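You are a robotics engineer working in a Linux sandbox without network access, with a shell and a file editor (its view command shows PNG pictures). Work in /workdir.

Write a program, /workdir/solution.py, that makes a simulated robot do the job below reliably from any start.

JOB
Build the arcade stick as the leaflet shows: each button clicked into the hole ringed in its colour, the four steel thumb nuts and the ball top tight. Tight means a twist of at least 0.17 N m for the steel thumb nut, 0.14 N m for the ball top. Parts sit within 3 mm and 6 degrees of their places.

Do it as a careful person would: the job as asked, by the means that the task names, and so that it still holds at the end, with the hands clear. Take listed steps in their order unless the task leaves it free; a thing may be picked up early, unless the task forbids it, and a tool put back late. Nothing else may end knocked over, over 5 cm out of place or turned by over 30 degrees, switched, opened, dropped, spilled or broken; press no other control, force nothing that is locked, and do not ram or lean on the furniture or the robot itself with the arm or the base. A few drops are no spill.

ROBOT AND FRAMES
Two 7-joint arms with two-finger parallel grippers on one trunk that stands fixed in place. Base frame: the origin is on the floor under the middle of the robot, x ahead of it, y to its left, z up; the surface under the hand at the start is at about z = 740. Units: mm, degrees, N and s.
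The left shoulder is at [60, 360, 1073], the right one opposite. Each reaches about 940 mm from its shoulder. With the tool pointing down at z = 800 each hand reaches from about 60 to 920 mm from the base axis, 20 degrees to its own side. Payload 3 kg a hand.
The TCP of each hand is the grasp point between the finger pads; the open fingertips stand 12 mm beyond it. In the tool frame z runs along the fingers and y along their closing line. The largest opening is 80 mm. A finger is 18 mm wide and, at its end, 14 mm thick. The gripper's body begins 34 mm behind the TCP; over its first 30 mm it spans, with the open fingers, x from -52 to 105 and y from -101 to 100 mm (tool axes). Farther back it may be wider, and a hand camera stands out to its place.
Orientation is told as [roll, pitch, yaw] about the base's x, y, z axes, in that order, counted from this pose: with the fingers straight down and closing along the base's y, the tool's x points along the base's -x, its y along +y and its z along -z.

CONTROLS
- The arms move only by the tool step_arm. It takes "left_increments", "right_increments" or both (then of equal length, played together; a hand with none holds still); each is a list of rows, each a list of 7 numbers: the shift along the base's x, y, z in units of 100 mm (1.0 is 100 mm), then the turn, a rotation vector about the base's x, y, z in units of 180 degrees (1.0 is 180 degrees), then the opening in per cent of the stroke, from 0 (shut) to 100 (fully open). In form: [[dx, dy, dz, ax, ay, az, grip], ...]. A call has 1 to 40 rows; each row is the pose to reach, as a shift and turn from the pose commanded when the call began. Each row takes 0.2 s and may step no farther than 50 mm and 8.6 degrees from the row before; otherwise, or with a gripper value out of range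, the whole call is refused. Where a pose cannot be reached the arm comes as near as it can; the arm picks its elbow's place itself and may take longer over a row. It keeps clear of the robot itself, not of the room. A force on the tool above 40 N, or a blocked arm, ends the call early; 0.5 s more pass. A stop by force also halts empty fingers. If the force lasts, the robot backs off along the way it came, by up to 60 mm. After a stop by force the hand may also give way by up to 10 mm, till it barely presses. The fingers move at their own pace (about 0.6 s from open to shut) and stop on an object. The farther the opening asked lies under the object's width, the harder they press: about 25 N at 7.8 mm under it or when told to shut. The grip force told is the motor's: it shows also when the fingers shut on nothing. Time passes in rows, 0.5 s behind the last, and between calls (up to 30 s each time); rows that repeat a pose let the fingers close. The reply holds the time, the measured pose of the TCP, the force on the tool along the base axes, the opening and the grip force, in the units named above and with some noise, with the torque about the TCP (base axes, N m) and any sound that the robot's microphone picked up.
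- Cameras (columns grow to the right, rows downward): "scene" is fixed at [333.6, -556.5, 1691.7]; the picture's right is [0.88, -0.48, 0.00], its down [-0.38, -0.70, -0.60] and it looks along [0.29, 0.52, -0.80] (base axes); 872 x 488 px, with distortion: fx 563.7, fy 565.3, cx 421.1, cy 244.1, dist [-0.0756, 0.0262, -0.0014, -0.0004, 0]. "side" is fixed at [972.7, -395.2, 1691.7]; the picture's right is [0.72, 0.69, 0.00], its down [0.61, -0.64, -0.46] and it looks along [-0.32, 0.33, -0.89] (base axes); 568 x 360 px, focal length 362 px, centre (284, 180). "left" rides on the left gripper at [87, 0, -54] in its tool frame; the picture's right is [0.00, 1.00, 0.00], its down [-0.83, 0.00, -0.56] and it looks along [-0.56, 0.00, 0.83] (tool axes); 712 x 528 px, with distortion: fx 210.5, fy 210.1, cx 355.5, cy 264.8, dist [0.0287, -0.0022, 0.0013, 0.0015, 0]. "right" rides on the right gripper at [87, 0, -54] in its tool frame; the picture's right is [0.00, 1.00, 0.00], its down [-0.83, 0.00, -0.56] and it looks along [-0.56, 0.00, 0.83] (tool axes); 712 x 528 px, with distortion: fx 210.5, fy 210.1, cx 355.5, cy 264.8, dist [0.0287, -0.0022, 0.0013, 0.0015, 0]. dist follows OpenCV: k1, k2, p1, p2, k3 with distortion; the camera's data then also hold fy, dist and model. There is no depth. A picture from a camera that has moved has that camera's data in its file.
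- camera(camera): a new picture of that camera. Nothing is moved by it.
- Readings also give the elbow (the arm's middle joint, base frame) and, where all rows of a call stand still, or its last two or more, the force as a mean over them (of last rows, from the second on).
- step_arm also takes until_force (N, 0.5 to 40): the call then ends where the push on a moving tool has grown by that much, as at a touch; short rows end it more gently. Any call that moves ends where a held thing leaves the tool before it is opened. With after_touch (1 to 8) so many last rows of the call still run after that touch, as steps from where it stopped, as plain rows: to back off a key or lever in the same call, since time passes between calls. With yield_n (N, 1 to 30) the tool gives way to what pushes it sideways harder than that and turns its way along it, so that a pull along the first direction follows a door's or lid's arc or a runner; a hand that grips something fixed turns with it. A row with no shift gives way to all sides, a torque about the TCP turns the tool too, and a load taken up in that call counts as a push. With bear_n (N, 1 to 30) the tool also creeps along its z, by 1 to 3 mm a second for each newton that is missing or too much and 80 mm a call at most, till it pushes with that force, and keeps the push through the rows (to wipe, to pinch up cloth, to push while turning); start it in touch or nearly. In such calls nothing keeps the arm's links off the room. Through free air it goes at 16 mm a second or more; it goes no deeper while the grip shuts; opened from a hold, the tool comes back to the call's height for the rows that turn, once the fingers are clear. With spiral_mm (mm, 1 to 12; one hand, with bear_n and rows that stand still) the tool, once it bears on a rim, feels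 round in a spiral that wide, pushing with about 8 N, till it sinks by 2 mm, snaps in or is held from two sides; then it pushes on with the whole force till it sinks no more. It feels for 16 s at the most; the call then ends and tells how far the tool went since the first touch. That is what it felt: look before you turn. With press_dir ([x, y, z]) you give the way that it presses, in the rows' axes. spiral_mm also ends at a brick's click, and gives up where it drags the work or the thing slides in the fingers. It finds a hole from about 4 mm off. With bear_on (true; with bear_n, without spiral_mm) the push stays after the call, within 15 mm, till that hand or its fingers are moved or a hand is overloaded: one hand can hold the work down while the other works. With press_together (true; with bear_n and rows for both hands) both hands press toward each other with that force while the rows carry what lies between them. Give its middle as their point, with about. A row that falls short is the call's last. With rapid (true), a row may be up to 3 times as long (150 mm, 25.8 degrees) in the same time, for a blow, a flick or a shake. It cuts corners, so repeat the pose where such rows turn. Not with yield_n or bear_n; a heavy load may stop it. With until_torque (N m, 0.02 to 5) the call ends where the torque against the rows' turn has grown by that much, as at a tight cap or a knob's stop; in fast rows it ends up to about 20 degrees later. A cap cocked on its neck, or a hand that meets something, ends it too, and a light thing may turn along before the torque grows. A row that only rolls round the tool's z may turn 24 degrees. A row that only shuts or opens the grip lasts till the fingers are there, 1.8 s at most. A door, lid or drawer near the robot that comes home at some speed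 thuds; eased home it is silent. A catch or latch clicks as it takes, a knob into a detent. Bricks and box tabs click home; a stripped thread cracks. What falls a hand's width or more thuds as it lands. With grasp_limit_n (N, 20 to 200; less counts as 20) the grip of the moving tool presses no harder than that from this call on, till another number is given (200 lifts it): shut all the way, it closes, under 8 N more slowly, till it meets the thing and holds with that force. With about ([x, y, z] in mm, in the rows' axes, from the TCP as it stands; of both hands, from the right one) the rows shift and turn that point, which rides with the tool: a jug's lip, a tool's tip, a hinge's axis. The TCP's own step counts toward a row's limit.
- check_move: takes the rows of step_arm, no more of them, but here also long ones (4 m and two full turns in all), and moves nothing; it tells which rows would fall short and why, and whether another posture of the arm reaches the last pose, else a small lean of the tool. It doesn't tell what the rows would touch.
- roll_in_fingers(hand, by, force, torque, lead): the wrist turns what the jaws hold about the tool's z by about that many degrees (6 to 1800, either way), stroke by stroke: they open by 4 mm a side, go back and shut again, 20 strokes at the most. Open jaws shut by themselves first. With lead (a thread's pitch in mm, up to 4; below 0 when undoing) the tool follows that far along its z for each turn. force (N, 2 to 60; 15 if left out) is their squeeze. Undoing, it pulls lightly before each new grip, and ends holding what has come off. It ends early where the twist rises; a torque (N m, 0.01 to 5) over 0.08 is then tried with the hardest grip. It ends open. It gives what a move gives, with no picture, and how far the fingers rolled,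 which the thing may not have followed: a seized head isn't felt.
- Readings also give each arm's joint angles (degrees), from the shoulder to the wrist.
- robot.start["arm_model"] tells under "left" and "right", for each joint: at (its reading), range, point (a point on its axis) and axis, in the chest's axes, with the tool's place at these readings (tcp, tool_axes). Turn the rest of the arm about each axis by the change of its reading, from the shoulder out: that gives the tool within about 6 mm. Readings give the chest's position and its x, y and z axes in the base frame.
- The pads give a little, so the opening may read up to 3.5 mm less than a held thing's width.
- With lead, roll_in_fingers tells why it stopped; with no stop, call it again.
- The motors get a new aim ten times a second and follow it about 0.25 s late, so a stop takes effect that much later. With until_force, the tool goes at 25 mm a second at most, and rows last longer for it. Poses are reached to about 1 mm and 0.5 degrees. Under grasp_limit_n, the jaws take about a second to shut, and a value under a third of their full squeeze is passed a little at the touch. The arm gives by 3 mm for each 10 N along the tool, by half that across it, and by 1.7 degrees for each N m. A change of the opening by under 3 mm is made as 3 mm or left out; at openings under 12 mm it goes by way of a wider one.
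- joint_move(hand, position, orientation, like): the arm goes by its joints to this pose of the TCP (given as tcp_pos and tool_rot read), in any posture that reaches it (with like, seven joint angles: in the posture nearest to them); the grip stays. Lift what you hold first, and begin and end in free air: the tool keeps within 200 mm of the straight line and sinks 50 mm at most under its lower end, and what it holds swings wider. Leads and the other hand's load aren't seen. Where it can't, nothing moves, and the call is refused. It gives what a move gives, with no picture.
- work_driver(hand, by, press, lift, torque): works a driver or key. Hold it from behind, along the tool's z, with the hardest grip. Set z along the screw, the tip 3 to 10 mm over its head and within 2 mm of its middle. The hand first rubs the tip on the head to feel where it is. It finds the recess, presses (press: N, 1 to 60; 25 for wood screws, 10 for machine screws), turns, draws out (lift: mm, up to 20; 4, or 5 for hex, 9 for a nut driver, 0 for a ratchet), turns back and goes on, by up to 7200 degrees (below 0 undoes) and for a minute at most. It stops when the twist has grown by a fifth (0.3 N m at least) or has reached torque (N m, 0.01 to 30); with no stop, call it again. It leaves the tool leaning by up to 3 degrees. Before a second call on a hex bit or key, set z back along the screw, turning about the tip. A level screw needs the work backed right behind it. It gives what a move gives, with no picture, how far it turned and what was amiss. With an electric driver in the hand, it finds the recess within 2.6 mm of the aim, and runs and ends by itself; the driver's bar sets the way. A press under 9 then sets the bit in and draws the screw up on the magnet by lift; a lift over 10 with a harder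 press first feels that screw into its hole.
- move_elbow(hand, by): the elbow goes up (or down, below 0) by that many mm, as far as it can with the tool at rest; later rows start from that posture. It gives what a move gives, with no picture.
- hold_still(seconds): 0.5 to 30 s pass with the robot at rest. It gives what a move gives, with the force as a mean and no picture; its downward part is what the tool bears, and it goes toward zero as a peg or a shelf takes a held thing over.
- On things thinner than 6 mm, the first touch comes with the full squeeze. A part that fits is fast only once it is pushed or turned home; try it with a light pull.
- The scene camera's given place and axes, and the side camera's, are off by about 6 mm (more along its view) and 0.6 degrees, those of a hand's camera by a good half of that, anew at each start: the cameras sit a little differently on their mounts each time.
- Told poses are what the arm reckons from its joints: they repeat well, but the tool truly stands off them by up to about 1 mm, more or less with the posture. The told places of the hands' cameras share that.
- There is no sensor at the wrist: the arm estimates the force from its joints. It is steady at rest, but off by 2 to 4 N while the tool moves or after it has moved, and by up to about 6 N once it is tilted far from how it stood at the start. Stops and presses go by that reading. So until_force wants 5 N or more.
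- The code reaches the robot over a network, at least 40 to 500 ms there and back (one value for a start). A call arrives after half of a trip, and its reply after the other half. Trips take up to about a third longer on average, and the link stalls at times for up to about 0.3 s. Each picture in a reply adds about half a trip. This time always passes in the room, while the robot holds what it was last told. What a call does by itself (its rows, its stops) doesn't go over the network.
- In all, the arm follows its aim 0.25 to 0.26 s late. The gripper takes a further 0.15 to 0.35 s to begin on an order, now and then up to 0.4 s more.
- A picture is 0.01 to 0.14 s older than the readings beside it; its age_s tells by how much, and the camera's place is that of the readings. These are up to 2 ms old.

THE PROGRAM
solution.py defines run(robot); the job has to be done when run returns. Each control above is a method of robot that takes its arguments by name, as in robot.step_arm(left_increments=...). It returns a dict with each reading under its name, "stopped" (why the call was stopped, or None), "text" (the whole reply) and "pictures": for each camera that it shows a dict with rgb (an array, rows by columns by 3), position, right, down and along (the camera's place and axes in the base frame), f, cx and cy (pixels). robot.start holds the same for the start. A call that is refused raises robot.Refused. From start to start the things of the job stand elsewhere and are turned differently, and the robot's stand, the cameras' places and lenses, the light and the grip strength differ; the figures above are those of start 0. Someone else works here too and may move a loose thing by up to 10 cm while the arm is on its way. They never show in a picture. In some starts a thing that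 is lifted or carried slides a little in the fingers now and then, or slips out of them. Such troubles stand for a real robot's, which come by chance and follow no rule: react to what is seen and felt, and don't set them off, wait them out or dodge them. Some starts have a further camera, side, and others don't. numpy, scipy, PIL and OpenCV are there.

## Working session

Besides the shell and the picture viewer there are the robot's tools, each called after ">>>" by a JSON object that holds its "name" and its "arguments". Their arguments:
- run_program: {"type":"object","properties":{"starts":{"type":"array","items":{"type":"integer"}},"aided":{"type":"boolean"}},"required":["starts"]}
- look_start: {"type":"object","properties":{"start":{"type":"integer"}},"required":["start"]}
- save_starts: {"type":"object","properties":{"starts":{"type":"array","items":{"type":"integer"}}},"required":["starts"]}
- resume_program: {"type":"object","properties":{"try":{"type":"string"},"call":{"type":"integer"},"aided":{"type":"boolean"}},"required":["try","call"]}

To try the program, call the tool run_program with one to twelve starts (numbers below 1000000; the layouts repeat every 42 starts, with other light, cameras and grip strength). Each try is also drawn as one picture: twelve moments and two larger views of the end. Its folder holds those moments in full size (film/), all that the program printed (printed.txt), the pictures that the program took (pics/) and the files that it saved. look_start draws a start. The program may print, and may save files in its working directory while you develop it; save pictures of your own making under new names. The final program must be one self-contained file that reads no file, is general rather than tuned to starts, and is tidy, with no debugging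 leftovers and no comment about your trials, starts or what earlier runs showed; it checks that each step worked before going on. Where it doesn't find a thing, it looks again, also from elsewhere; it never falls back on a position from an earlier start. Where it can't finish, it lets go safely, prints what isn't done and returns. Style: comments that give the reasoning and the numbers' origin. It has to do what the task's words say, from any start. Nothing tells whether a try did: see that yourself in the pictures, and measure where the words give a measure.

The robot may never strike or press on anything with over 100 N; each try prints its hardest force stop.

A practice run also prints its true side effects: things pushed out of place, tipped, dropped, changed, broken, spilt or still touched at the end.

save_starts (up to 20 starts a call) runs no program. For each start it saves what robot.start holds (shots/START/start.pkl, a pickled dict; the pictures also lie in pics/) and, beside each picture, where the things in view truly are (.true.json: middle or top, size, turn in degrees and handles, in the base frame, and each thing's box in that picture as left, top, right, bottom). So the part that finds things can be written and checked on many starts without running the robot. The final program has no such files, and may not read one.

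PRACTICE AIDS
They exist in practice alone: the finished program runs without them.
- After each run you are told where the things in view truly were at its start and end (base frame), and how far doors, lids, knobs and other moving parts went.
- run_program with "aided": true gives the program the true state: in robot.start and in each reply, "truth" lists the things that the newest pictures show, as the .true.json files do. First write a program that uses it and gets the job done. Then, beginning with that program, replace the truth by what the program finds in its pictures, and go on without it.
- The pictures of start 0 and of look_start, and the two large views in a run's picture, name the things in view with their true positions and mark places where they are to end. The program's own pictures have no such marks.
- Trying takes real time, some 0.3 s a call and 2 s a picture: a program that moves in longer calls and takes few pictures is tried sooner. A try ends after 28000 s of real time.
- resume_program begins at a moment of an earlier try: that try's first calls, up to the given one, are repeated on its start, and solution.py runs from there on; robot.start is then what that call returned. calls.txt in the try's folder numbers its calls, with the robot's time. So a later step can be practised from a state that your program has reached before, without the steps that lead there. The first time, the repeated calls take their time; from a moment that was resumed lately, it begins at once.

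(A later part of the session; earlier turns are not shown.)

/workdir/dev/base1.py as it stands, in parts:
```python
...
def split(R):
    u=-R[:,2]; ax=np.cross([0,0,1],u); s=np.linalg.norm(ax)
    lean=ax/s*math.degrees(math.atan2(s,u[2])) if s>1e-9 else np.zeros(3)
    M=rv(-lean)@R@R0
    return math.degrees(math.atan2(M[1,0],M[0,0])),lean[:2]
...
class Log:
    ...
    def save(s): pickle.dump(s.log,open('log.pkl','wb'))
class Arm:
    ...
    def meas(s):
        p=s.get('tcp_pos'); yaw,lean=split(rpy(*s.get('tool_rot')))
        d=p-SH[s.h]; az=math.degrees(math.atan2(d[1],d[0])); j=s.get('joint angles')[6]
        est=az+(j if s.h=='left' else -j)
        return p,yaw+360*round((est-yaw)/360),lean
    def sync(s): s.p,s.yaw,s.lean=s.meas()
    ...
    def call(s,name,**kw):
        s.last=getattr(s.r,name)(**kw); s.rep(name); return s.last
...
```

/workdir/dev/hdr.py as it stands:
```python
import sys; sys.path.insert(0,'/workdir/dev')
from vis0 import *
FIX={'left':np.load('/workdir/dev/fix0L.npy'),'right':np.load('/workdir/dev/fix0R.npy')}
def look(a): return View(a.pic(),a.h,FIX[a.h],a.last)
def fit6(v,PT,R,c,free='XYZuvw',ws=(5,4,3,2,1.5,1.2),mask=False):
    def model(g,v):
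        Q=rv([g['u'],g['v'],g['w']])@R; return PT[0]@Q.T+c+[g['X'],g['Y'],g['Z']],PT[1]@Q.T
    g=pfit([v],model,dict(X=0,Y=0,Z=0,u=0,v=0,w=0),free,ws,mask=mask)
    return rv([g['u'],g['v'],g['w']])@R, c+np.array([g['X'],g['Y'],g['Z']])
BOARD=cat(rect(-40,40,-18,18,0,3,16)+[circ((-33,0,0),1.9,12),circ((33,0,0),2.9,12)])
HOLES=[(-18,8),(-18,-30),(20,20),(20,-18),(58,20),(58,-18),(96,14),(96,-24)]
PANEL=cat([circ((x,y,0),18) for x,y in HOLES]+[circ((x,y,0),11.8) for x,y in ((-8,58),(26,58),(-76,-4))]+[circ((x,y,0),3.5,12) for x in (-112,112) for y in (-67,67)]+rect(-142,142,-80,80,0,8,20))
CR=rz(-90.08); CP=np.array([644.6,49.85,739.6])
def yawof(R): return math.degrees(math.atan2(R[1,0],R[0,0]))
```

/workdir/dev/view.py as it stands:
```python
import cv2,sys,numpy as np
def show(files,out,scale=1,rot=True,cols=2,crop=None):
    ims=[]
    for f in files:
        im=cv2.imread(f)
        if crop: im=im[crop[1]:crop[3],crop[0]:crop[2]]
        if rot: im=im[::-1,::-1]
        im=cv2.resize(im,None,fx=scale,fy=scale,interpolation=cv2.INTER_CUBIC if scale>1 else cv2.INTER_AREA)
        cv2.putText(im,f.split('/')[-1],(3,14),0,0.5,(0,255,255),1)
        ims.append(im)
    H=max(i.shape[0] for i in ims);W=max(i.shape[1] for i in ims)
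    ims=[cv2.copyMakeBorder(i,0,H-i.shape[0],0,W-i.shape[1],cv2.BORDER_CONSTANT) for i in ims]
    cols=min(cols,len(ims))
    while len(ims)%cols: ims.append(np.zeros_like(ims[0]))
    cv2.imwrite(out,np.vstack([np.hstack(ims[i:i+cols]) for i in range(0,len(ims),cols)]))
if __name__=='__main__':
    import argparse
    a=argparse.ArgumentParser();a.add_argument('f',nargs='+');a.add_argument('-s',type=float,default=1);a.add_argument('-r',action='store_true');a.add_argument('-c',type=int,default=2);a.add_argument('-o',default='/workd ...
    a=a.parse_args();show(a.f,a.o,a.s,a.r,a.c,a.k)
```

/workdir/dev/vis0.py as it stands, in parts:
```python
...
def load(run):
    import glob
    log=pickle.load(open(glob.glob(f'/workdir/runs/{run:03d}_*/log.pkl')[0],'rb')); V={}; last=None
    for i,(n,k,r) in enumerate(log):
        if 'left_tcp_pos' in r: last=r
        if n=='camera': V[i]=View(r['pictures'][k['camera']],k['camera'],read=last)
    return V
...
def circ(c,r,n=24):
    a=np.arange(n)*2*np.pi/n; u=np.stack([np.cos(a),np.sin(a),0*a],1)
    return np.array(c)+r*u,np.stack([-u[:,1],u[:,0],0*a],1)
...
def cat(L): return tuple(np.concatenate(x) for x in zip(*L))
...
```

>>> {"name": "resume_program", "arguments": {"try": "runs/011_start0", "call": 72}}

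```text
start 0: the program ran to its end; ended at 164 s after 26 calls; force stops 1, the hardest at 40 N; side effects: none; picture: runs/012_start0/film.png
truly, at the start (base frame, mm): lever unit middle [780.0, 168.0, 780.0], turned -93.0 degrees; encoder board middle [819.0, 66.0, 759.0], turned 74.0 degrees; shaft sleeve middle [745.0, -236.0, 757.0], turned 2.0 degrees; dust washer middle [798.0, -54.0, 757.0], turned -91.0 degrees; control panel middle [640.0, 321.0, 768.0], turned -5.0 degrees; steel thumb nut middle [597.0, -183.0, 746.0], turned 176.0 degrees; steel thumb nut middle [502.0, -60.0, 746.0], turned 147.0 degrees; steel thumb nut middle [431.0, -184.0, 746.0], turned 165.0 degrees; steel thumb nut middle [450.0, -83.0, 746.0], turned -133.0 degrees; red arcade button middle [701.0, -300.0, 755.0], turned 42.0 degrees; yellow arcade button middle [667.0, -227.0, 755.0], turned -96.0 degrees; blue arcade button middle [831.0, -246.0, 755.0], turned 111.0 degrees; white arcade button middle [825.0, -371.0, 755.0], turned 86.0 degrees; blue arcade button middle [521.0, -289.0, 755.0], turned 172.0 degrees; white arcade button middle [731.0, -187.0, 755.0], turned 168.0 degrees; red arcade button middle [657.0, -134.0, 755.0], turned -95.0 degrees
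truly, at the end (base frame, mm): lever unit middle [641.0, 126.0, 786.0], turned -90.0 degrees; encoder board middle [640.0, 6.0, 760.0], turned -90.0 degrees; shaft sleeve middle [745.0, -236.0, 757.0], turned 2.0 degrees; dust washer middle [798.0, -54.0, 757.0], turned -91.0 degrees; control panel middle [645.0, 50.0, 788.0], turned -90.0 degrees; steel thumb nut middle [597.0, -183.0, 746.0], turned 176.0 degrees; steel thumb nut middle [569.0, -78.0, 796.0], turned 26.0 degrees; steel thumb nut middle [431.0, -184.0, 746.0], turned 165.0 degrees; steel thumb nut middle [450.0, -83.0, 746.0], turned -133.0 degrees; red arcade button middle [701.0, -300.0, 755.0], turned 42.0 degrees; yellow arcade button middle [667.0, -227.0, 755.0], turned -96.0 degrees; blue arcade button middle [831.0, -246.0, 755.0], turned 111.0 degrees; white arcade button middle [825.0, -371.0, 755.0], turned 86.0 degrees; blue arcade button middle [521.0, -289.0, 755.0], turned 172.0 degrees; white arcade button middle [731.0, -187.0, 755.0], turned 168.0 degrees; red arcade button middle [657.0, -134.0, 755.0], turned -95.0 degrees
  0.6] M [-0.04 -0.12 -0.14] w 32.2 0.1 t 120.1
6 l go [ 450.  420. 1050.] 0.0 -> [ 449.5  420.3 1049.9] -0.0 [-0.1 -0.2] F [ 0.   0.5 -0.2] M [-0.07 -0.13 -0.15] w 32.2 0.1 t 123.8
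7 r go [502. -60. 900.] -90.0 -> [502.3 -59.8 900. ] -89.9 [0. 0.] F [-1.1 -0.6 -0.6] M [-0.31 -0.16  0.05] w 40.0 0.1 t 127.4
8 r go [502. -60. 785.] -90.0 -> [502.7 -60.4 785.1] -89.9 [0.1 0. ] F [ 0.1  0.8 -0.1] M [-0.38 -0.06 -0.01] w 40.0 0.0 t 128.9
9 pic
{'X': -0.44, 'Y': -0.33} 0.216 35
10 r go [501.56 -60.33 753.  ] -90.0 -> [502.2 -59.8 762.9] -90.0 [ 0.  -0.3] F [0.1 1.3 1.1] M [-0.34  0.02  0.25] w 40.0 0.0 t 130.8 stopped in row 1 (right hand): the force on the tool passed its limit at 40 N (the readings are from after the stop); the commanded pose is now the measured one
11 r go [502.2 -59.8 762.9] -90.0 -> [501.5 -61.  763. ] -89.9 [ 0.1 -0.2] F [-0.1  0.7  0.1] M [-0.18  0.06  0.14] w 21.1 25.0 t 133.2
12 r go [502.2 -59.8 852.9] -90.0 -> [501.6 -60.7 852.8] -89.9 [ 0.  -0.1] F [ 0.2 -0.6 -2.5] M [ 0.    0.03 -0.03] w 21.1 24.7 t 134.6
13 pic
{'X': -0.23, 'Y': 1.6} 0.341 13
inhand [-0.23  1.6  -0.3 ]
14 r go [578.03 -62.86 828.37] -90.0 -> [577.2 -62.7 829.1] -89.9 [ 0.1 -0.1] F [-0.8  0.6 -1.5] M [-0.42 -0.09 -0.02] w 20.8 24.8 t 136.4
15 pic
{'X': 2.21, 'Y': 2.64} 0.347 10
inhand [ 2.21  2.64 -0.3 ]
{'X': 0.09, 'Y': -0.34, 'Z': -0.36, 'u': 0.17, 'v': 0.01, 'w': -0.12} 0.162 202
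[644.86  48.94 789.47] -89.9801042815772
16 r go [575.68 -65.74 814.68] -90.0 -> [575.4 -65.8 819. ] -89.9 [ 0.3 -0.1] F [-2.1  0.1  9.6] M [-0.2   0.05  0.2 ] w 20.8 24.8 t 138.1
17 pic
18 r go [575.68 -65.74 805.68] -89.9 -> [575.8 -66.1 817.7] -89.9 [-0.   0.1] F [-0.5  0.5  0.1] M [-0.2   0.03  0.15] w 21.0 24.7 t 139.9 stopped in row 1 (right hand): the force on the tool changed by as much as was asked; the commanded pose now lies on the row's line, as far along as the tool got
19 pic
20 r roll_in_fingers -> [575.3 -65.9 817.3] 89.9 [-0.2  0.1] F [ 0.2  0.  -0.3] M [-0.23  0.1   0.18] w 0.0 19.6 t 157.1 fingers rolled: 0.0 strokes: 0 stopped: the grip shut on nothing
21 pic
22 r roll_in_fingers -> [575.3 -65.9 817.3] 89.9 [-0.2  0.1] F [ 0.2 -0.1 -0.3] M [-0.23  0.08  0.19] w 0.0 19.4 t 160.1 fingers rolled: 0.0 strokes: 0 stopped: the jaws are shut, and hold nothing
23 pic
24 r roll_in_fingers -> [575.3 -65.9 817.3] 89.9 [-0.2  0.1] F [ 0.2 -0.1 -0.3] M [-0.21  0.1   0.19] w 0.0 19.8 t 162.9 fingers rolled: 0.0 strokes: 0 stopped: the jaws are shut, and hold nothing
25 pic
26 pic
```

```bash
cd /workdir && ls runs/012_start0/pics/*.png && python3 dev/view.py $(ls runs/012_start0/pics/*right.png | head -6) -r -c 3 -k 236 230 476 430 -s 2.4; cat runs/012_start0/calls.txt | tail -28 | tr '\n' ';'
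```

```text
runs/012_start0/pics/096_left.png
runs/012_start0/pics/104_right.png
runs/012_start0/pics/109_right.png
runs/012_start0/pics/111_right.png
runs/012_start0/pics/113_right.png
runs/012_start0/pics/115_right.png
runs/012_start0/pics/118_right.png
runs/012_start0/pics/120_right.png
runs/012_start0/pics/122_right.png
runs/012_start0/pics/123_scene.png
71 108.7 s camera;72 111.0 s step_arm;73 113.1 s step_arm;74 114.7 s step_arm;75 115.0 s camera;76 116.5 s step_arm;77 120.1 s step_arm;78 123.8 s step_arm;79 127.4 s step_arm;80 128.9 s step_arm;81 129.3 s camera;82 130.8 s step_arm;83 133.2 s step_arm;84 134.6 s step_arm;85 134.9 s camera;86 136.4 s step_arm;87 136.8 s camera;88 138.1 s step_arm;89 138.5 s camera;90 139.9 s step_arm;91 140.5 s camera;92 157.1 s roll_in_fingers;93 157.6 s camera;94 160.1 s roll_in_fingers;95 160.4 s camera;96 162.9 s roll_in_fingers;97 163.3 s camera;98 163.9 s camera;
```

View /workdir/pics/m.png

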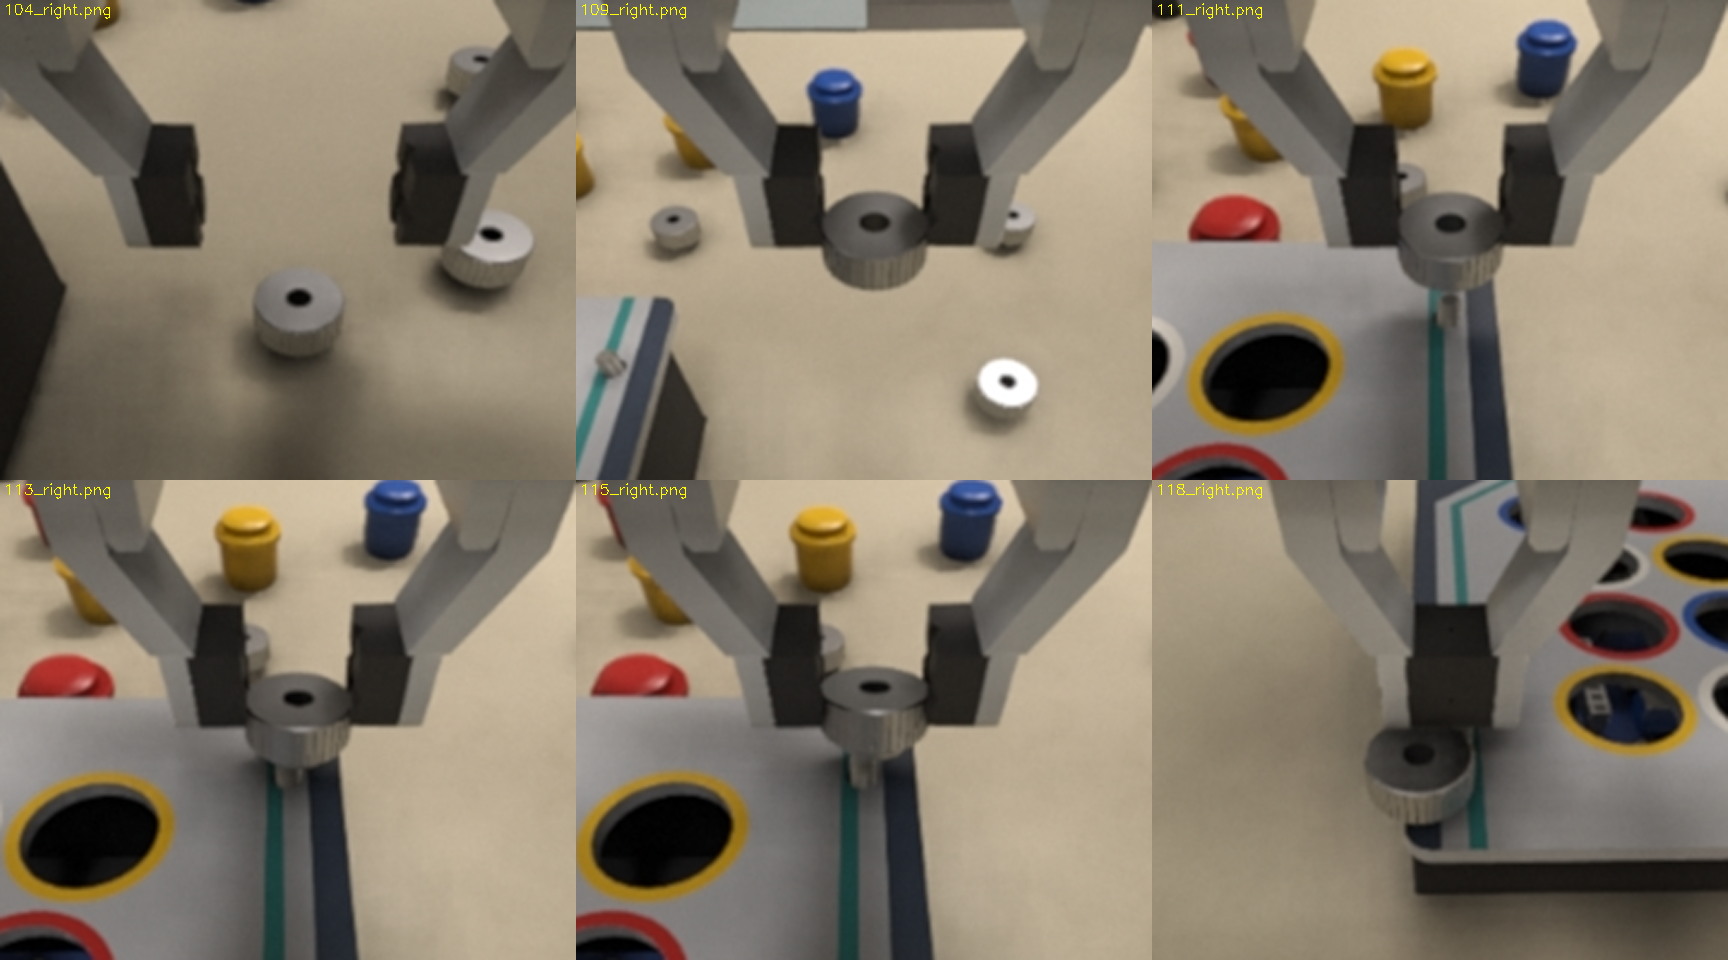

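```bash
cd /workdir && cat > dev/e1.py <<'EOF'
def nutfit(v,c,free='XY'):
    PT=cat([circ((0,0,0),10.9,24),circ((0,0,0),2.8,12)])
    return fit6(v,PT,np.eye(3),np.array(c,float),free,ws=(3,2,1.5))[1]
def run(robot):
    robot=Log(robot)
    R=Arm(robot,'right'); Q,c=CR,CP+[0,0,50]
    R.go([501.56,-60.33,762],step=12); R.by([0,0,-12],until_force=5); R.by([0,0,0.7]);R.go(g=0,hold=4); z=R.meas()[0][2]; R.by([0,0,90]); v=look(R); m=R.meas(); n=nutfit(v,m[0]+[0,0,752.7-z]); print('inhand',n-m[0])
    s=c+Q@[112,-67,8.5]
    R.go(s+[0,0,30]); v=look(R);  m=R.meas(); n=nutfit(v,m[0]+[0,0,752.7-z]); print('inhand',n-m[0]); Q,c=fit6(v,PANEL,Q,c,'XYw',mask=True); print(c,yawof(Q))
    s=c+Q@[112,-67,8.5]; d=(n-m[0])*[1,1,0]
    R.go(s-d+[0,0,17],step=8); R.pic(); R.go(s-d+[0,0,8],until_force=5); R.pic()
    robot.save()
    for i in range(3):
        R.call('roll_in_fingers',hand='right',by=1800,torque=0.25,lead=1.0); R.pic()
        robot.save()
    R.pic('scene')
    robot.save()
EOF
cat dev/hdr.py dev/e1.py > solution.py
```

```text
(no output)
```

>>> {"name": "resume_program", "arguments": {"try": "runs/012_start0", "call": 80}}

```text
start 0: the program ran to its end; ended at 334 s after 19 calls; force stops 0; side effects: none; picture: runs/013_start0/film.png
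truly, at the start (base frame, mm): lever unit middle [780.0, 168.0, 780.0], turned -93.0 degrees; encoder board middle [819.0, 66.0, 759.0], turned 74.0 degrees; shaft sleeve middle [745.0, -236.0, 757.0], turned 2.0 degrees; dust washer middle [798.0, -54.0, 757.0], turned -91.0 degrees; control panel middle [640.0, 321.0, 768.0], turned -5.0 degrees; steel thumb nut middle [597.0, -183.0, 746.0], turned 176.0 degrees; steel thumb nut middle [502.0, -60.0, 746.0], turned 147.0 degrees; steel thumb nut middle [431.0, -184.0, 746.0], turned 165.0 degrees; steel thumb nut middle [450.0, -83.0, 746.0], turned -133.0 degrees; red arcade button middle [701.0, -300.0, 755.0], turned 42.0 degrees; yellow arcade button middle [667.0, -227.0, 755.0], turned -96.0 degrees; blue arcade button middle [831.0, -246.0, 755.0], turned 111.0 degrees; white arcade button middle [825.0, -371.0, 755.0], turned 86.0 degrees; blue arcade button middle [521.0, -289.0, 755.0], turned 172.0 degrees; white arcade button middle [731.0, -187.0, 755.0], turned 168.0 degrees; red arcade button middle [657.0, -134.0, 755.0], turned -95.0 degrees
truly, at the end (base frame, mm): lever unit middle [641.0, 126.0, 786.0], turned -90.0 degrees; encoder board middle [640.0, 5.0, 760.0], turned -90.0 degrees; shaft sleeve middle [745.0, -236.0, 757.0], turned 2.0 degrees; dust washer middle [798.0, -54.0, 757.0], turned -91.0 degrees; control panel middle [645.0, 49.0, 788.0], turned -90.0 degrees; steel thumb nut middle [597.0, -183.0, 746.0], turned 176.0 degrees; steel thumb nut middle [578.0, -62.0, 796.0], turned 119.0 degrees; steel thumb nut middle [431.0, -184.0, 746.0], turned 165.0 degrees; steel thumb nut middle [450.0, -83.0, 746.0], turned -133.0 degrees; red arcade button middle [701.0, -300.0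, 755.0], turned 42.0 degrees; yellow arcade button middle [667.0, -227.0, 755.0], turned -96.0 degrees; blue arcade button middle [831.0, -246.0, 755.0], turned 111.0 degrees; white arcade button middle [825.0, -371.0, 755.0], turned 86.0 degrees; blue arcade button middle [521.0, -289.0, 755.0], turned 172.0 degrees; white arcade button middle [731.0, -187.0, 755.0], turned 168.0 degrees; red arcade button middle [657.0, -134.0, 755.0], turned -95.0 degrees
1 r go [501.56 -60.33 762.  ] -89.9 -> [501.4 -59.7 762.7] -90.0 [ 0.1 -0.3] F [0.7 0.2 2. ] M [-0.31 -0.22 -0.03] w 40.0 0.0 t 130.2
2 r go [501.56 -60.33 750.  ] -89.9 -> [501.6 -59.8 762.6] -90.0 [ 0.1 -0.4] F [-1.4 -0.7  2.3] M [-0.43 -0.24  0.06] w 40.0 0.0 t 131.6 stopped in row 1 (right hand): the force on the tool changed by as much as was asked; the commanded pose now lies on the row's line, as far along as the tool got
3 r go [501.6 -59.8 763.3] -90.0 -> [501.4 -59.9 762.5] -90.0 [ 0.  -0.4] F [-0.2  0.   0.4] M [-0.33 -0.02  0.01] w 40.0 0.0 t 132.7
4 r go [501.6 -59.8 763.3] -90.0 -> [501.4 -59.8 763. ] -89.9 [0.3 0. ] F [-0.5 -0.3  0.4] M [-0.22 -0.04 -0.04] w 21.1 25.0 t 134.9
5 r go [501.6 -59.8 853.3] -90.0 -> [501.5 -60.5 853. ] -90.0 [0.1 0.1] F [ 0.7  1.1 -1.4] M [-0.31  0.07 -0.07] w 21.1 24.9 t 136.1
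6 pic
{'X': -0.5, 'Y': 0.46} 0.307 35
inhand [ -0.5    0.46 -10.3 ]
7 r go [577.44 -62.06 828.1 ] -90.0 -> [576.9 -61.9 827.6] -90.0 [0.1 0.1] F [-0.1  1.2 -0.7] M [-0.29 -0.01  0.19] w 21.1 25.2 t 137.9
8 pic
{'X': -0.64, 'Y': -0.37} 0.24 33
inhand [ -0.64  -0.37 -10.3 ]
{'X': -0.04, 'Y': -0.88, 'w': 0.06} 0.282 206
[644.56  48.97 789.6 ] -90.0248831764103
9 r go [578.15 -62.64 815.1 ] -90.0 -> [577.9 -62.3 819.1] -89.9 [0.3 0. ] F [-1.5  1.8  8.1] M [-0.33  0.04  0.23] w 21.0 25.1 t 139.7
10 pic
11 r go [578.15 -62.64 806.1 ] -89.9 -> [577.8 -62.3 818.1] -89.9 [0.1 0.1] F [-0.3  2.1 -2.7] M [-0.2  -0.14  0.2 ] w 21.0 25.3 t 141.6 stopped in row 1 (right hand): the force on the tool changed by as much as was asked; the commanded pose now lies on the row's line, as far along as the tool got
12 pic
13 r roll_in_fingers -> [577.7 -62.  815.5] -99.9 [0.23 0.16] F [-0.1  0.7 -0.1] M [-0.19 -0.14 -0.09] w 33.0 0.1 t 201.4 fingers rolled: 910.0 strokes: 6
14 pic
15 r roll_in_fingers -> [577.9 -62.1 811.8] -100.4 [-0.13 -0.18] F [ 0.3  0.3 -0.5] M [-0.13  0.1  -0.09] w 33.0 0.1 t 271.9 fingers rolled: 1080.0 strokes: 7
16 pic
17 r roll_in_fingers -> [577.7 -61.6 811. ] -100.3 [0.04 0.2 ] F [ 0.   0.4 -1.3] M [-0.27 -0.15  0.17] w 33.0 0.0 t 332.9 fingers rolled: 600.0 strokes: 7
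18 pic
19 pic
```

```bash
cd /workdir && python3 -c "
import pickle
log=pickle.load(open('runs/013_start0/log.pkl','rb'))
for i in (13,15,17):
    print(log[i][2]['text']); print({k:v for k,v in log[i][2].items() if not k.startswith(('left','right','text','chest'))})
"; python3 dev/view.py $(ls runs/013_start0/pics/*right.png | tail -6) -r -c 3 -k 236 230 476 430 -s 2.4; cat runs/013_start0/calls.txt | tail -20 | tr '\n' ';'
```

```text
time_s: 201.4
left_tcp_pos: [449.7, 420.3, 1049.7]
left_tool_rot: [-0.1, -0.1, -0.2]
left_contact_force: [-0.1, 0.9, 0.7]
left_mean force: [-0.13, 0.88, 0.64]
left_moment: [-0.08, -0.05, -0.1]
left_grip_width: 32.2
left_finger_force: 0.0
left_joint angles: [-29.6, -27.2, 19.9, 148.0, 10.6, 58.2, -17.6]
left_elbow: [7.9, 297.9, 1389.9]
right_tcp_pos: [577.7, -62.0, 815.5]
right_tool_rot: [-0.2, 0.2, -99.9]
right_contact_force: [-0.1, 0.7, -0.1]
right_mean force: [-0.35, 0.8, -0.19]
right_moment: [-0.19, -0.14, -0.09]
right_grip_width: 33.0
right_finger_force: 0.1
right_joint angles: [47.4, 32.4, -17.3, 116.1, 17.1, 33.9, 118.3]
right_elbow: [238.0, -202.8, 1298.0]
chest position: [-0.0, -0.1, 1073.0]
chest axes: [[1.0, 0.0, 0.0], [0.0, 1.0, 0.0], [0.0, 0.0, 1.0]]
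fingers rolled: 910.0
strokes: 6
{'stopped': None, 'time_s': 201.4, 'fingers rolled': 910.0, 'strokes': 6, 'pictures': {}}
time_s: 271.9
left_tcp_pos: [449.7, 420.3, 1049.7]
left_tool_rot: [-0.1, -0.1, -0.2]
left_contact_force: [0.2, 0.0, 0.4]
left_mean force: [0.33, 0.15, 0.26]
left_moment: [-0.08, -0.02, -0.2]
left_grip_width: 32.2
left_finger_force: 0.0
left_joint angles: [-29.5, -27.2, 19.8, 148.0, 10.6, 58.2, -17.6]
left_elbow: [8.1, 299.1, 1390.0]
right_tcp_pos: [577.9, -62.1, 811.8]
right_tool_rot: [0.2, -0.1, -100.4]
right_contact_force: [0.3, 0.3, -0.5]
right_mean force: [0.32, 0.39, -0.58]
right_moment: [-0.13, 0.1, -0.09]
right_grip_width: 33.0
right_finger_force: 0.1
right_joint angles: [46.9, 32.8, -16.6, 116.1, 16.1, 33.2, 119.7]
right_elbow: [239.9, -203.0, 1296.1]
chest position: [-0.0, -0.1, 1073.0]
chest axes: [[1.0, 0.0, 0.0], [0.0, 1.0, 0.0], [0.0, 0.0, 1.0]]
fingers rolled: 1080.0
strokes: 7
{'stopped': None, 'time_s': 271.9, 'fingers rolled': 1080.0, 'strokes': 7, 'pictures': {}}
time_s: 332.9
left_tcp_pos: [449.7, 420.2, 1049.8]
left_tool_rot: [-0.1, -0.1, -0.2]
left_contact_force: [0.4, 0.8, -0.5]
left_mean force: [0.3, 0.65, -0.5]
left_moment: [-0.14, -0.03, -0.07]
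left_grip_width: 32.2
left_finger_force: 0.1
left_joint angles: [-29.4, -27.2, 19.7, 148.0, 10.5, 58.2, -17.5]
left_elbow: [8.1, 299.1, 1390.0]
right_tcp_pos: [577.7, -61.6, 811.0]
right_tool_rot: [-0.2, 0.0, -100.3]
right_contact_force: [0.0, 0.4, -1.3]
right_mean force: [-0.03, 0.33, -1.3]
right_moment: [-0.27, -0.15, 0.17]
right_grip_width: 33.0
right_finger_force: 0.0
right_joint angles: [46.5, 32.9, -16.3, 115.8, 16.3, 33.6, 119.3]
right_elbow: [241.0, -202.8, 1295.0]
chest position: [-0.0, -0.1, 1073.0]
chest axes: [[1.0, 0.0, 0.0], [0.0, 1.0, 0.0], [0.0, 0.0, 1.0]]
fingers rolled: 600.0
strokes: 7
{'stopped': None, 'time_s': 332.9, 'fingers rolled': 600.0, 'strokes': 7, 'pictures': {}}
80 128.9 s step_arm;81 130.2 s step_arm;82 131.6 s step_arm;83 132.7 s step_arm;84 134.9 s step_arm;85 136.1 s step_arm;86 136.5 s camera;87 137.9 s step_arm;88 138.2 s camera;89 139.7 s step_arm;90 140.1 s camera;91 141.6 s step_arm;92 142.0 s camera;93 201.4 s roll_in_fingers;94 201.8 s camera;95 271.9 s roll_in_fingers;96 272.2 s camera;97 332.9 s roll_in_fingers;98 333.2 s camera;99 333.8 s camera;
```

View /workdir/pics/m.png

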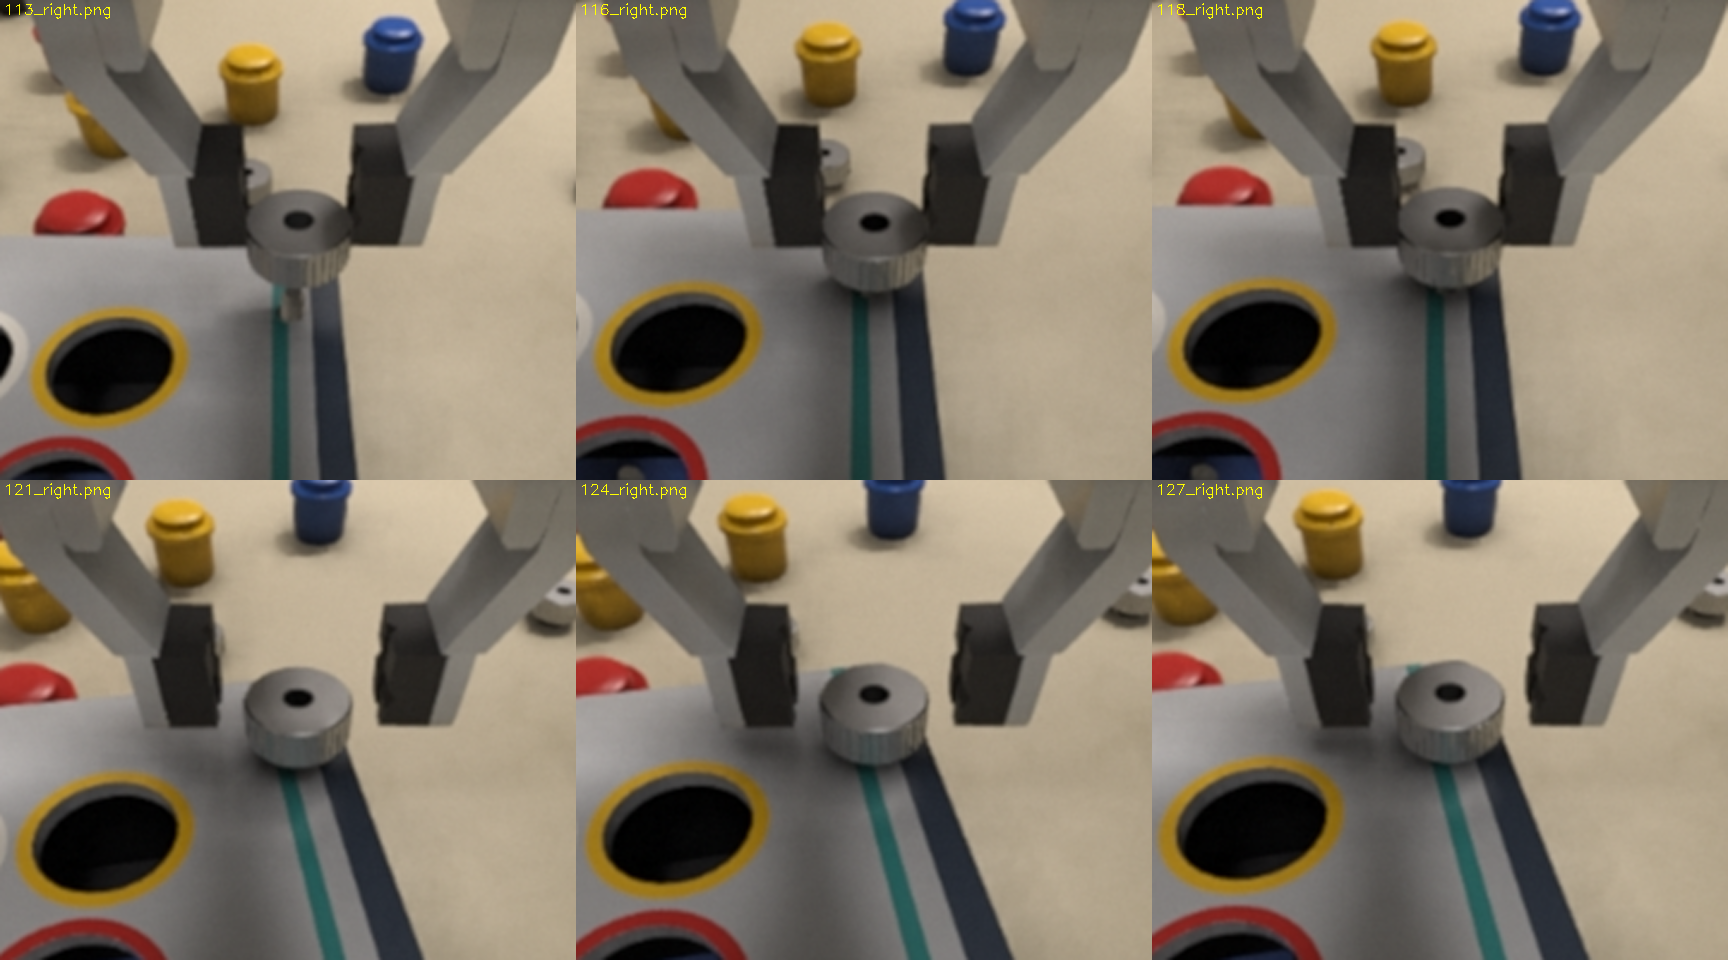

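```bash
cd /workdir && cat > dev/e1.py <<'EOF'
def mz(a): return a.get('moment')[2]
def run(robot):
    robot=Log(robot); t0=time.time()
    R=Arm(robot,'right'); R.v=False
    R.go([577.7,-61.9,804],step=3); R.go(g=0,hold=4)
    for d in (2,)*12+(-2,)*4:
        R.go(yaw=R.yaw-d,hold=3); print(d,round(R.meas()[1],1),R.get('moment'),R.get('contact_force'),R.get('finger_force'),[l for l in R.last['text'].split('\n') if 'sound' in l or 'heard' in l])
    R.pic(); R.v=True
    print('real',time.time()-t0); t0=time.time()
    R.call('roll_in_fingers',hand='right',by=720,torque=0.25,lead=1.0); R.pic()
    print('real',time.time()-t0); t0=time.time()
    R.sync(); R.go(g=0,hold=4); R.v=False
    for d in (2,)*8:
        R.go(yaw=R.yaw-d,hold=3); print(d,round(R.meas()[1],1),R.get('moment'),R.get('contact_force'),R.get('finger_force'))
    robot.save()
EOF
cat dev/hdr.py dev/e1.py > solution.py
```

```text
(no output)
```

>>> {"name": "resume_program", "arguments": {"try": "runs/013_start0", "call": 97}}

```text
start 0: the program ran to its end; ended at 455 s after 30 calls; force stops 0; side effects: as nut is still touched; picture: runs/014_start0/film.png
truly, at the start (base frame, mm): lever unit middle [780.0, 168.0, 780.0], turned -93.0 degrees; encoder board middle [819.0, 66.0, 759.0], turned 74.0 degrees; shaft sleeve middle [745.0, -236.0, 757.0], turned 2.0 degrees; dust washer middle [798.0, -54.0, 757.0], turned -91.0 degrees; control panel middle [640.0, 321.0, 768.0], turned -5.0 degrees; steel thumb nut middle [597.0, -183.0, 746.0], turned 176.0 degrees; steel thumb nut middle [502.0, -60.0, 746.0], turned 147.0 degrees; steel thumb nut middle [431.0, -184.0, 746.0], turned 165.0 degrees; steel thumb nut middle [450.0, -83.0, 746.0], turned -133.0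 degrees; red arcade button middle [701.0, -300.0, 755.0], turned 42.0 degrees; yellow arcade button middle [667.0, -227.0, 755.0], turned -96.0 degrees; blue arcade button middle [831.0, -246.0, 755.0], turned 111.0 degrees; white arcade button middle [825.0, -371.0, 755.0], turned 86.0 degrees; blue arcade button middle [521.0, -289.0, 755.0], turned 172.0 degrees; white arcade button middle [731.0, -187.0, 755.0], turned 168.0 degrees; red arcade button middle [657.0, -134.0, 755.0], turned -95.0 degrees
truly, at the end (base frame, mm): lever unit middle [641.0, 125.0, 786.0], turned -90.0 degrees; encoder board middle [640.0, 5.0, 760.0], turned -90.0 degrees; shaft sleeve middle [745.0, -236.0, 757.0], turned 2.0 degrees; dust washer middle [798.0, -54.0, 757.0], turned -91.0 degrees; control panel middle [645.0, 49.0, 788.0], turned -90.0 degrees; steel thumb nut middle [597.0, -183.0, 746.0], turned 176.0 degrees; steel thumb nut middle [577.0, -62.0, 796.0], turned 114.0 degrees; steel thumb nut middle [431.0, -184.0, 746.0], turned 165.0 degrees; steel thumb nut middle [450.0, -83.0, 746.0], turned -133.0 degrees; red arcade button middle [701.0, -300.0, 755.0], turned 42.0 degrees; yellow arcade button middle [667.0, -227.0, 755.0], turned -96.0 degrees; blue arcade button middle [831.0, -246.0, 755.0], turned 111.0 degrees; white arcade button middle [825.0, -371.0, 755.0], turned 86.0 degrees; blue arcade button middle [521.0, -289.0, 755.0], turned 172.0 degrees; white arcade button middle [731.0, -187.0, 755.0], turned 168.0 degrees; red arcade button middle [657.0, -134.0, 755.0], turned -95.0 degrees
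2 -102.3 [-0.31 -0.19 -0.03] [-2.3 -2.2  0.2] 24.9 []
2 -104.2 [-0.28 -0.07  0.3 ] [-1.   0.9  0.9] 24.7 []
2 -105.9 [-0.11  0.03  0.08] [ 0.7  1.3 -0.3] 25.3 []
2 -108.1 [-0.36 -0.19  0.29] [-2.7  1.   0.3] 24.9 []
2 -110.0 [-0.17  0.04  0.12] [-0.8  0.8 -1.1] 24.7 []
2 -111.9 [-0.21 -0.03  0.22] [-1.2  0.4 -0.2] 25.6 []
2 -113.9 [-0.12  0.03  0.12] [-1.6 -2.1  0.2] 25.5 []
2 -116.0 [-0.16  0.16  0.05] [-1.6 -0.9  0.1] 25.2 []
2 -118.0 [-0.4  -0.16  0.22] [-1.8  2.   1.1] 25.0 []
2 -120.0 [-0.17 -0.12  0.01] [-0.7  1.1  0.6] 25.4 []
2 -122.0 [-0.4  -0.11  0.16] [-2.1 -1.8  0.4] 25.0 []
2 -124.1 [-0.31  0.05  0.21] [-2. -1.  1.] 25.0 []
-2 -122.2 [-0.36 -0.14 -0.16] [0.  2.3 0.9] 25.1 []
-2 -120.2 [-0.3  -0.04  0.09] [ 0.5  0.4 -0.1] 25.2 []
-2 -118.2 [-0.17  0.04  0.12] [1.3 0.3 0. ] 25.4 []
-2 -116.5 [-0.22 -0.03  0.08] [0.7 0.2 0.3] 25.3 []
19 pic
real 29.726534128189087
20 r roll_in_fingers -> [576.8 -61.7 803.9] 8.5 [-0.31  0.05] F [-0.9  0.4  0.3] M [-0.27 -0.14 -0.09] w 34.4 0.0 t 438.7 fingers rolled: 412.0 strokes: 10
21 pic
real 57.663742542266846
22 r go [576.8 -61.7 803.9] 8.5 -> [576.8 -62.  803.8] 8.6 [-0.33  0.15] F [-0.2 -0.9  0.4] M [-0.15 -0.21 -0.03] w 21.1 25.4 t 441.4
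2 6.8 [-0.21  0.05  0.17] [0.7 0.5 0.1] 24.9
2 4.8 [-0.24 -0.04  0.1 ] [-0.4  0.5  0. ] 25.1
2 2.9 [ 0.1  -0.04  0.  ] [-1.3  0.6 -1. ] 24.7
2 0.6 [-0.32  0.07  0.02] [-1.5  0.3  0.2] 24.8
2 -1.2 [-0.53  0.03  0.26] [-0.5  1.1 -0.4] 25.4
2 -3.3 [-0.13 -0.03 -0.04] [-0.3  0.2 -1.2] 25.1
2 -5.3 [-0.18 -0.16  0.13] [-0.5 -0.2 -0.1] 24.7
2 -7.2 [-0.27  0.06  0.18] [-0.2  1.  -0.9] 24.6
```

```bash
cd /workdir && cat > dev/e1.py <<'EOF'
def nut(robot):
    r=robot.camera(camera='right')
    return [(t['centre'],t['yaw']) for t in r['truth'] if 'nut' in t['name'] and t['centre'][2]>780]
def run(robot):
    robot=Log(robot); t0=time.time()
    R=Arm(robot,'right'); R.v=False
    R.go([577.7,-61.9,803.5],yaw=-20,step=3); 
    print(nut(robot))
    for T in (0.02,0.04,0.07,0.1):
        y=R.yaw; R.go(yaw=y-20,ang=2,until_torque=T); print('air',T,round(y-R.meas()[1],1),R.last['stopped'])
    R.go(yaw=20)
    for T in (0.1,0.14,0.17,0.2,0.23,0.26,0.3):
        R.go(g=0,hold=4)
        y=R.yaw; R.go(yaw=y-20,ang=2,until_torque=T); print('nut',T,round(y-R.meas()[1],1),R.last['stopped'],nut(robot))
        R.go(g=30,hold=1)
    print('real',time.time()-t0); t0=time.time()
    R.go(yaw=-60)
    for T in (0.1,0.14,0.17,0.2,0.23,0.26,0.3):
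        R.go(g=0,hold=4)
        y=R.yaw; R.go(yaw=y+20,ang=2,until_torque=T); print('undo',T,round(y-R.meas()[1],1),R.last['stopped'],nut(robot))
        R.go(g=30,hold=1)
    robot.save()
EOF
cat dev/hdr.py dev/e1.py > solution.py
```

```text
(no output)
```

>>> {"name": "resume_program", "arguments": {"try": "runs/013_start0", "call": 97, "aided": true}}

```text
start 0: the program ran to its end; ended at 435 s after 64 calls; force stops 0; side effects: none; picture: runs/015_start0/film.png
truly, at the start (base frame, mm): lever unit middle [780.0, 168.0, 780.0], turned -93.0 degrees; encoder board middle [819.0, 66.0, 759.0], turned 74.0 degrees; shaft sleeve middle [745.0, -236.0, 757.0], turned 2.0 degrees; dust washer middle [798.0, -54.0, 757.0], turned -91.0 degrees; control panel middle [640.0, 321.0, 768.0], turned -5.0 degrees; steel thumb nut middle [597.0, -183.0, 746.0], turned 176.0 degrees; steel thumb nut middle [502.0, -60.0, 746.0], turned 147.0 degrees; steel thumb nut middle [431.0, -184.0, 746.0], turned 165.0 degrees; steel thumb nut middle [450.0, -83.0, 746.0], turned -133.0 degrees; red arcade button middle [701.0, -300.0, 755.0], turned 42.0 degrees; yellow arcade button middle [667.0, -227.0, 755.0], turned -96.0 degrees; blue arcade button middle [831.0, -246.0, 755.0], turned 111.0 degrees; white arcade button middle [825.0, -371.0, 755.0], turned 86.0 degrees; blue arcade button middle [521.0, -289.0, 755.0], turned 172.0 degrees; white arcade button middle [731.0, -187.0, 755.0], turned 168.0 degrees; red arcade button middle [657.0, -134.0, 755.0], turned -95.0 degrees
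truly, at the end (base frame, mm): lever unit middle [641.0, 125.0, 786.0], turned -90.0 degrees; encoder board middle [640.0, 5.0, 760.0], turned -90.0 degrees; shaft sleeve middle [745.0, -236.0, 757.0], turned 2.0 degrees; dust washer middle [798.0, -54.0, 757.0], turned -91.0 degrees; control panel middle [645.0, 49.0, 788.0], turned -90.0 degrees; steel thumb nut middle [597.0, -183.0, 746.0], turned 176.0 degrees; steel thumb nut middle [578.0, -62.0, 796.0], turned 139.0 degrees; steel thumb nut middle [431.0, -184.0, 746.0], turned 165.0 degrees; steel thumb nut middle [450.0, -83.0, 746.0], turned -133.0 degrees; red arcade button middle [701.0, -300.0, 755.0], turned 42.0 degrees; yellow arcade button middle [667.0, -227.0, 755.0], turned -96.0 degrees; blue arcade button middle [831.0, -246.0, 755.0], turned 111.0 degrees; white arcade button middle [825.0, -371.0, 755.0], turned 86.0 degrees; blue arcade button middle [521.0, -289.0, 755.0], turned 172.0 degrees; white arcade button middle [731.0, -187.0, 755.0], turned 168.0 degrees; red arcade button middle [657.0, -134.0, 755.0], turned -95.0 degrees
[([578.0, -62.0, 796.0], 119.0)]
air 0.02 9.4 stopped in row 6 (right hand): the torque grew by the amount asked; the commanded pose is now the measured one
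air 0.04 4.4 stopped in row 4 (right hand): the torque grew by the amount asked; the commanded pose is now the measured one
air 0.07 1.2 stopped in row 3 (right hand): the torque grew by the amount asked; the commanded pose is now the measured one
air 0.1 1.9 stopped in row 3 (right hand): the torque grew by the amount asked; the commanded pose is now the measured one
nut 0.1 3.4 stopped in row 3 (right hand): the torque grew by the amount asked; the commanded pose is now the measured one [([578.0, -62.0, 796.0], 120.0)]
nut 0.14 10.4 stopped in row 7 (right hand): the torque grew by the amount asked; the commanded pose is now the measured one [([578.0, -62.0, 796.0], 119.0)]
nut 0.17 0.4 stopped in row 2 (right hand): the torque grew by the amount asked; the commanded pose is now the measured one [([578.0, -62.0, 796.0], 119.0)]
nut 0.2 0.5 stopped in row 2 (right hand): the torque grew by the amount asked; the commanded pose is now the measured one [([578.0, -62.0, 796.0], 119.0)]
nut 0.23 7.2 stopped in row 6 (right hand): the torque grew by the amount asked; the commanded pose is now the measured one [([578.0, -62.0, 796.0], 119.0)]
nut 0.26 19.6 None [([578.0, -62.0, 796.0], 119.0)]
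nut 0.3 20.0 None [([578.0, -62.0, 796.0], 118.0)]
real 46.96111583709717
undo 0.1 -0.9 stopped in row 2 (right hand): the torque grew by the amount asked; the commanded pose is now the measured one [([578.0, -62.0, 796.0], 118.0)]
undo 0.14 -2.4 stopped in row 3 (right hand): the torque grew by the amount asked; the commanded pose is now the measured one [([578.0, -62.0, 796.0], 118.0)]
undo 0.17 -10.4 stopped in row 7 (right hand): the torque grew by the amount asked; the commanded pose is now the measured one [([578.0, -62.0, 796.0], 118.0)]
undo 0.2 -0.9 stopped in row 3 (right hand): the torque grew by the amount asked; the commanded pose is now the measured one [([578.0, -62.0, 796.0], 119.0)]
undo 0.23 -0.9 stopped in row 2 (right hand): the torque grew by the amount asked; the commanded pose is now the measured one [([578.0, -62.0, 796.0], 119.0)]
undo 0.26 -1.4 stopped in row 3 (right hand): the torque grew by the amount asked; the commanded pose is now the measured one [([578.0, -62.0, 796.0], 120.0)]
undo 0.3 -19.5 None [([578.0, -62.0, 796.0], 139.0)]
```

```bash
cd /workdir && cat > dev/e1.py <<'EOF'
def run(robot):
    robot=Log(robot); t0=time.time()
    R=Arm(robot,'right'); R.v=False
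    R.go([577.7,-61.9,808.5],step=3); R.go(g=0,hold=4); p=R.p.copy()
    for k in range(0,11):
        R.p=p-[0,0,max(0,k-1)]; 
        r=robot.step_arm(right_increments=[[0,0,-0.01*(k>0),0,0,0,0]]*3); print(k,r['right_tcp_pos'][2],r['right_mean force'],r['right_grip_width'],round(time.time()-t0,1),r['time_s'])
    R.last=r; R.sync(); R.go(g=35,hold=2); R.by([0,0,60]); print(time.time()-t0,R.last['time_s'])
    R.by([-60,-60,0]);print(time.time()-t0,R.last['time_s']); R.call('hold_still',seconds=10); print(time.time()-t0,R.last['time_s'])
    robot.save()
EOF
cat dev/hdr.py dev/e1.py > solution.py
```

```text
(no output)
```

>>> {"name": "resume_program", "arguments": {"try": "runs/013_start0", "call": 97}}

```text
start 0: the program ran to its end; ended at 368 s after 17 calls; force stops 0; side effects: none; picture: runs/016_start0/film.png
truly, at the start (base frame, mm): lever unit middle [780.0, 168.0, 780.0], turned -93.0 degrees; encoder board middle [819.0, 66.0, 759.0], turned 74.0 degrees; shaft sleeve middle [745.0, -236.0, 757.0], turned 2.0 degrees; dust washer middle [798.0, -54.0, 757.0], turned -91.0 degrees; control panel middle [640.0, 321.0, 768.0], turned -5.0 degrees; steel thumb nut middle [597.0, -183.0, 746.0], turned 176.0 degrees; steel thumb nut middle [502.0, -60.0, 746.0], turned 147.0 degrees; steel thumb nut middle [431.0, -184.0, 746.0], turned 165.0 degrees; steel thumb nut middle [450.0, -83.0, 746.0], turned -133.0 degrees; red arcade button middle [701.0, -300.0, 755.0], turned 42.0 degrees; yellow arcade button middle [667.0, -227.0, 755.0], turned -96.0 degrees; blue arcade button middle [831.0, -246.0, 755.0], turned 111.0 degrees; white arcade button middle [825.0, -371.0, 755.0], turned 86.0 degrees; blue arcade button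 middle [521.0, -289.0, 755.0], turned 172.0 degrees; white arcade button middle [731.0, -187.0, 755.0], turned 168.0 degrees; red arcade button middle [657.0, -134.0, 755.0], turned -95.0 degrees
truly, at the end (base frame, mm): lever unit middle [641.0, 125.0, 786.0], turned -90.0 degrees; encoder board middle [640.0, 5.0, 760.0], turned -90.0 degrees; shaft sleeve middle [745.0, -236.0, 757.0], turned 2.0 degrees; dust washer middle [798.0, -54.0, 757.0], turned -91.0 degrees; control panel middle [645.0, 49.0, 788.0], turned -90.0 degrees; steel thumb nut middle [597.0, -183.0, 746.0], turned 176.0 degrees; steel thumb nut middle [578.0, -62.0, 796.0], turned 121.0 degrees; steel thumb nut middle [431.0, -184.0, 746.0], turned 165.0 degrees; steel thumb nut middle [450.0, -83.0, 746.0], turned -133.0 degrees; red arcade button middle [701.0, -300.0, 755.0], turned 42.0 degrees; yellow arcade button middle [667.0, -227.0, 755.0], turned -96.0 degrees; blue arcade button middle [831.0, -246.0, 755.0], turned 111.0 degrees; white arcade button middle [825.0, -371.0, 755.0], turned 86.0 degrees; blue arcade button middle [521.0, -289.0, 755.0], turned 172.0 degrees; white arcade button middle [731.0, -187.0, 755.0], turned 168.0 degrees; red arcade button middle [657.0, -134.0, 755.0], turned -95.0 degrees
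0 807.6 [-2.63, -0.99, -0.08] 21.3 2.3 337.6
1 807.6 [-1.96, -1.47, -0.11] 21.3 3.3 339.1
2 807.6 [-1.54, -1.09, 1.69] 21.3 4.4 340.5
3 807.5 [-2.37, -0.67, 4.31] 21.3 5.4 341.9
4 807.5 [-3.65, -0.81, 6.66] 21.3 6.5 343.3
5 807.5 [-4.43, -1.12, 9.29] 21.3 7.6 344.7
6 807.5 [-5.46, -1.54, 11.65] 21.1 8.5 346.2
7 807.2 [-6.08, -1.81, 13.38] 21.1 9.4 347.6
8 806.0 [-5.78, -1.0, 13.22] 21.1 10.2 349.0
9 804.9 [-6.15, -1.25, 13.28] 21.1 11.3 350.6
10 803.9 [-6.35, -1.58, 13.52] 21.1 12.4 352.0
13.853545188903809 355.6
14.154660701751709 356.9
15.89098072052002 367.8
```

```bash
cd /workdir && cat > dev/e1.py <<'EOF'
def nut(robot):
    r=robot.camera(camera='right')
    return [(t['centre'],t['yaw']) for t in r['truth'] if 'nut' in t['name'] and t['centre'][2]>780]
def avg(robot,n=40):
    M=[];F=[]
    for i in range(n):
        r=robot.hold_still(seconds=0.5); M.append(r['right_moment']); F.append(r['right_contact_force'])
    M=np.array(M); return np.round(M.mean(0),3).tolist(),round(M[:,2].std(),3),round(M[:n//2,2].mean(),3),round(M[n//2:,2].mean(),3),np.mean(F,0)
def run(robot):
    robot=Log(robot); t0=time.time()
    R=Arm(robot,'right'); R.v=False
    R.go([577.7,-61.9,803],yaw=-20,step=3); R.go(yaw=-60,ang=4)
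    print('air',avg(robot),nut(robot),time.time()-t0)
    R.go(yaw=-20); R.go(g=0,hold=4); R.go(yaw=-60,ang=4)
    print('slip',avg(robot),nut(robot),time.time()-t0)
    R.go(g=30,hold=2); print('open',avg(robot),nut(robot),time.time()-t0)
    R.go([577.7,-61.9,820],yaw=0); R.go(g=12,hold=4); R.v=True; R.by([0,0,-10],until_force=5); R.go(bear_n=30,hold=8); print(nut(robot))
    R.go(yaw=-60,ang=4,bear_n=30,bear_on=True);  print('press',avg(robot),nut(robot),time.time()-t0)
    R.by([0,0,15]); print(nut(robot))
    robot.save()
EOF
cat dev/hdr.py dev/e1.py > solution.py
```

```text
(no output)
```

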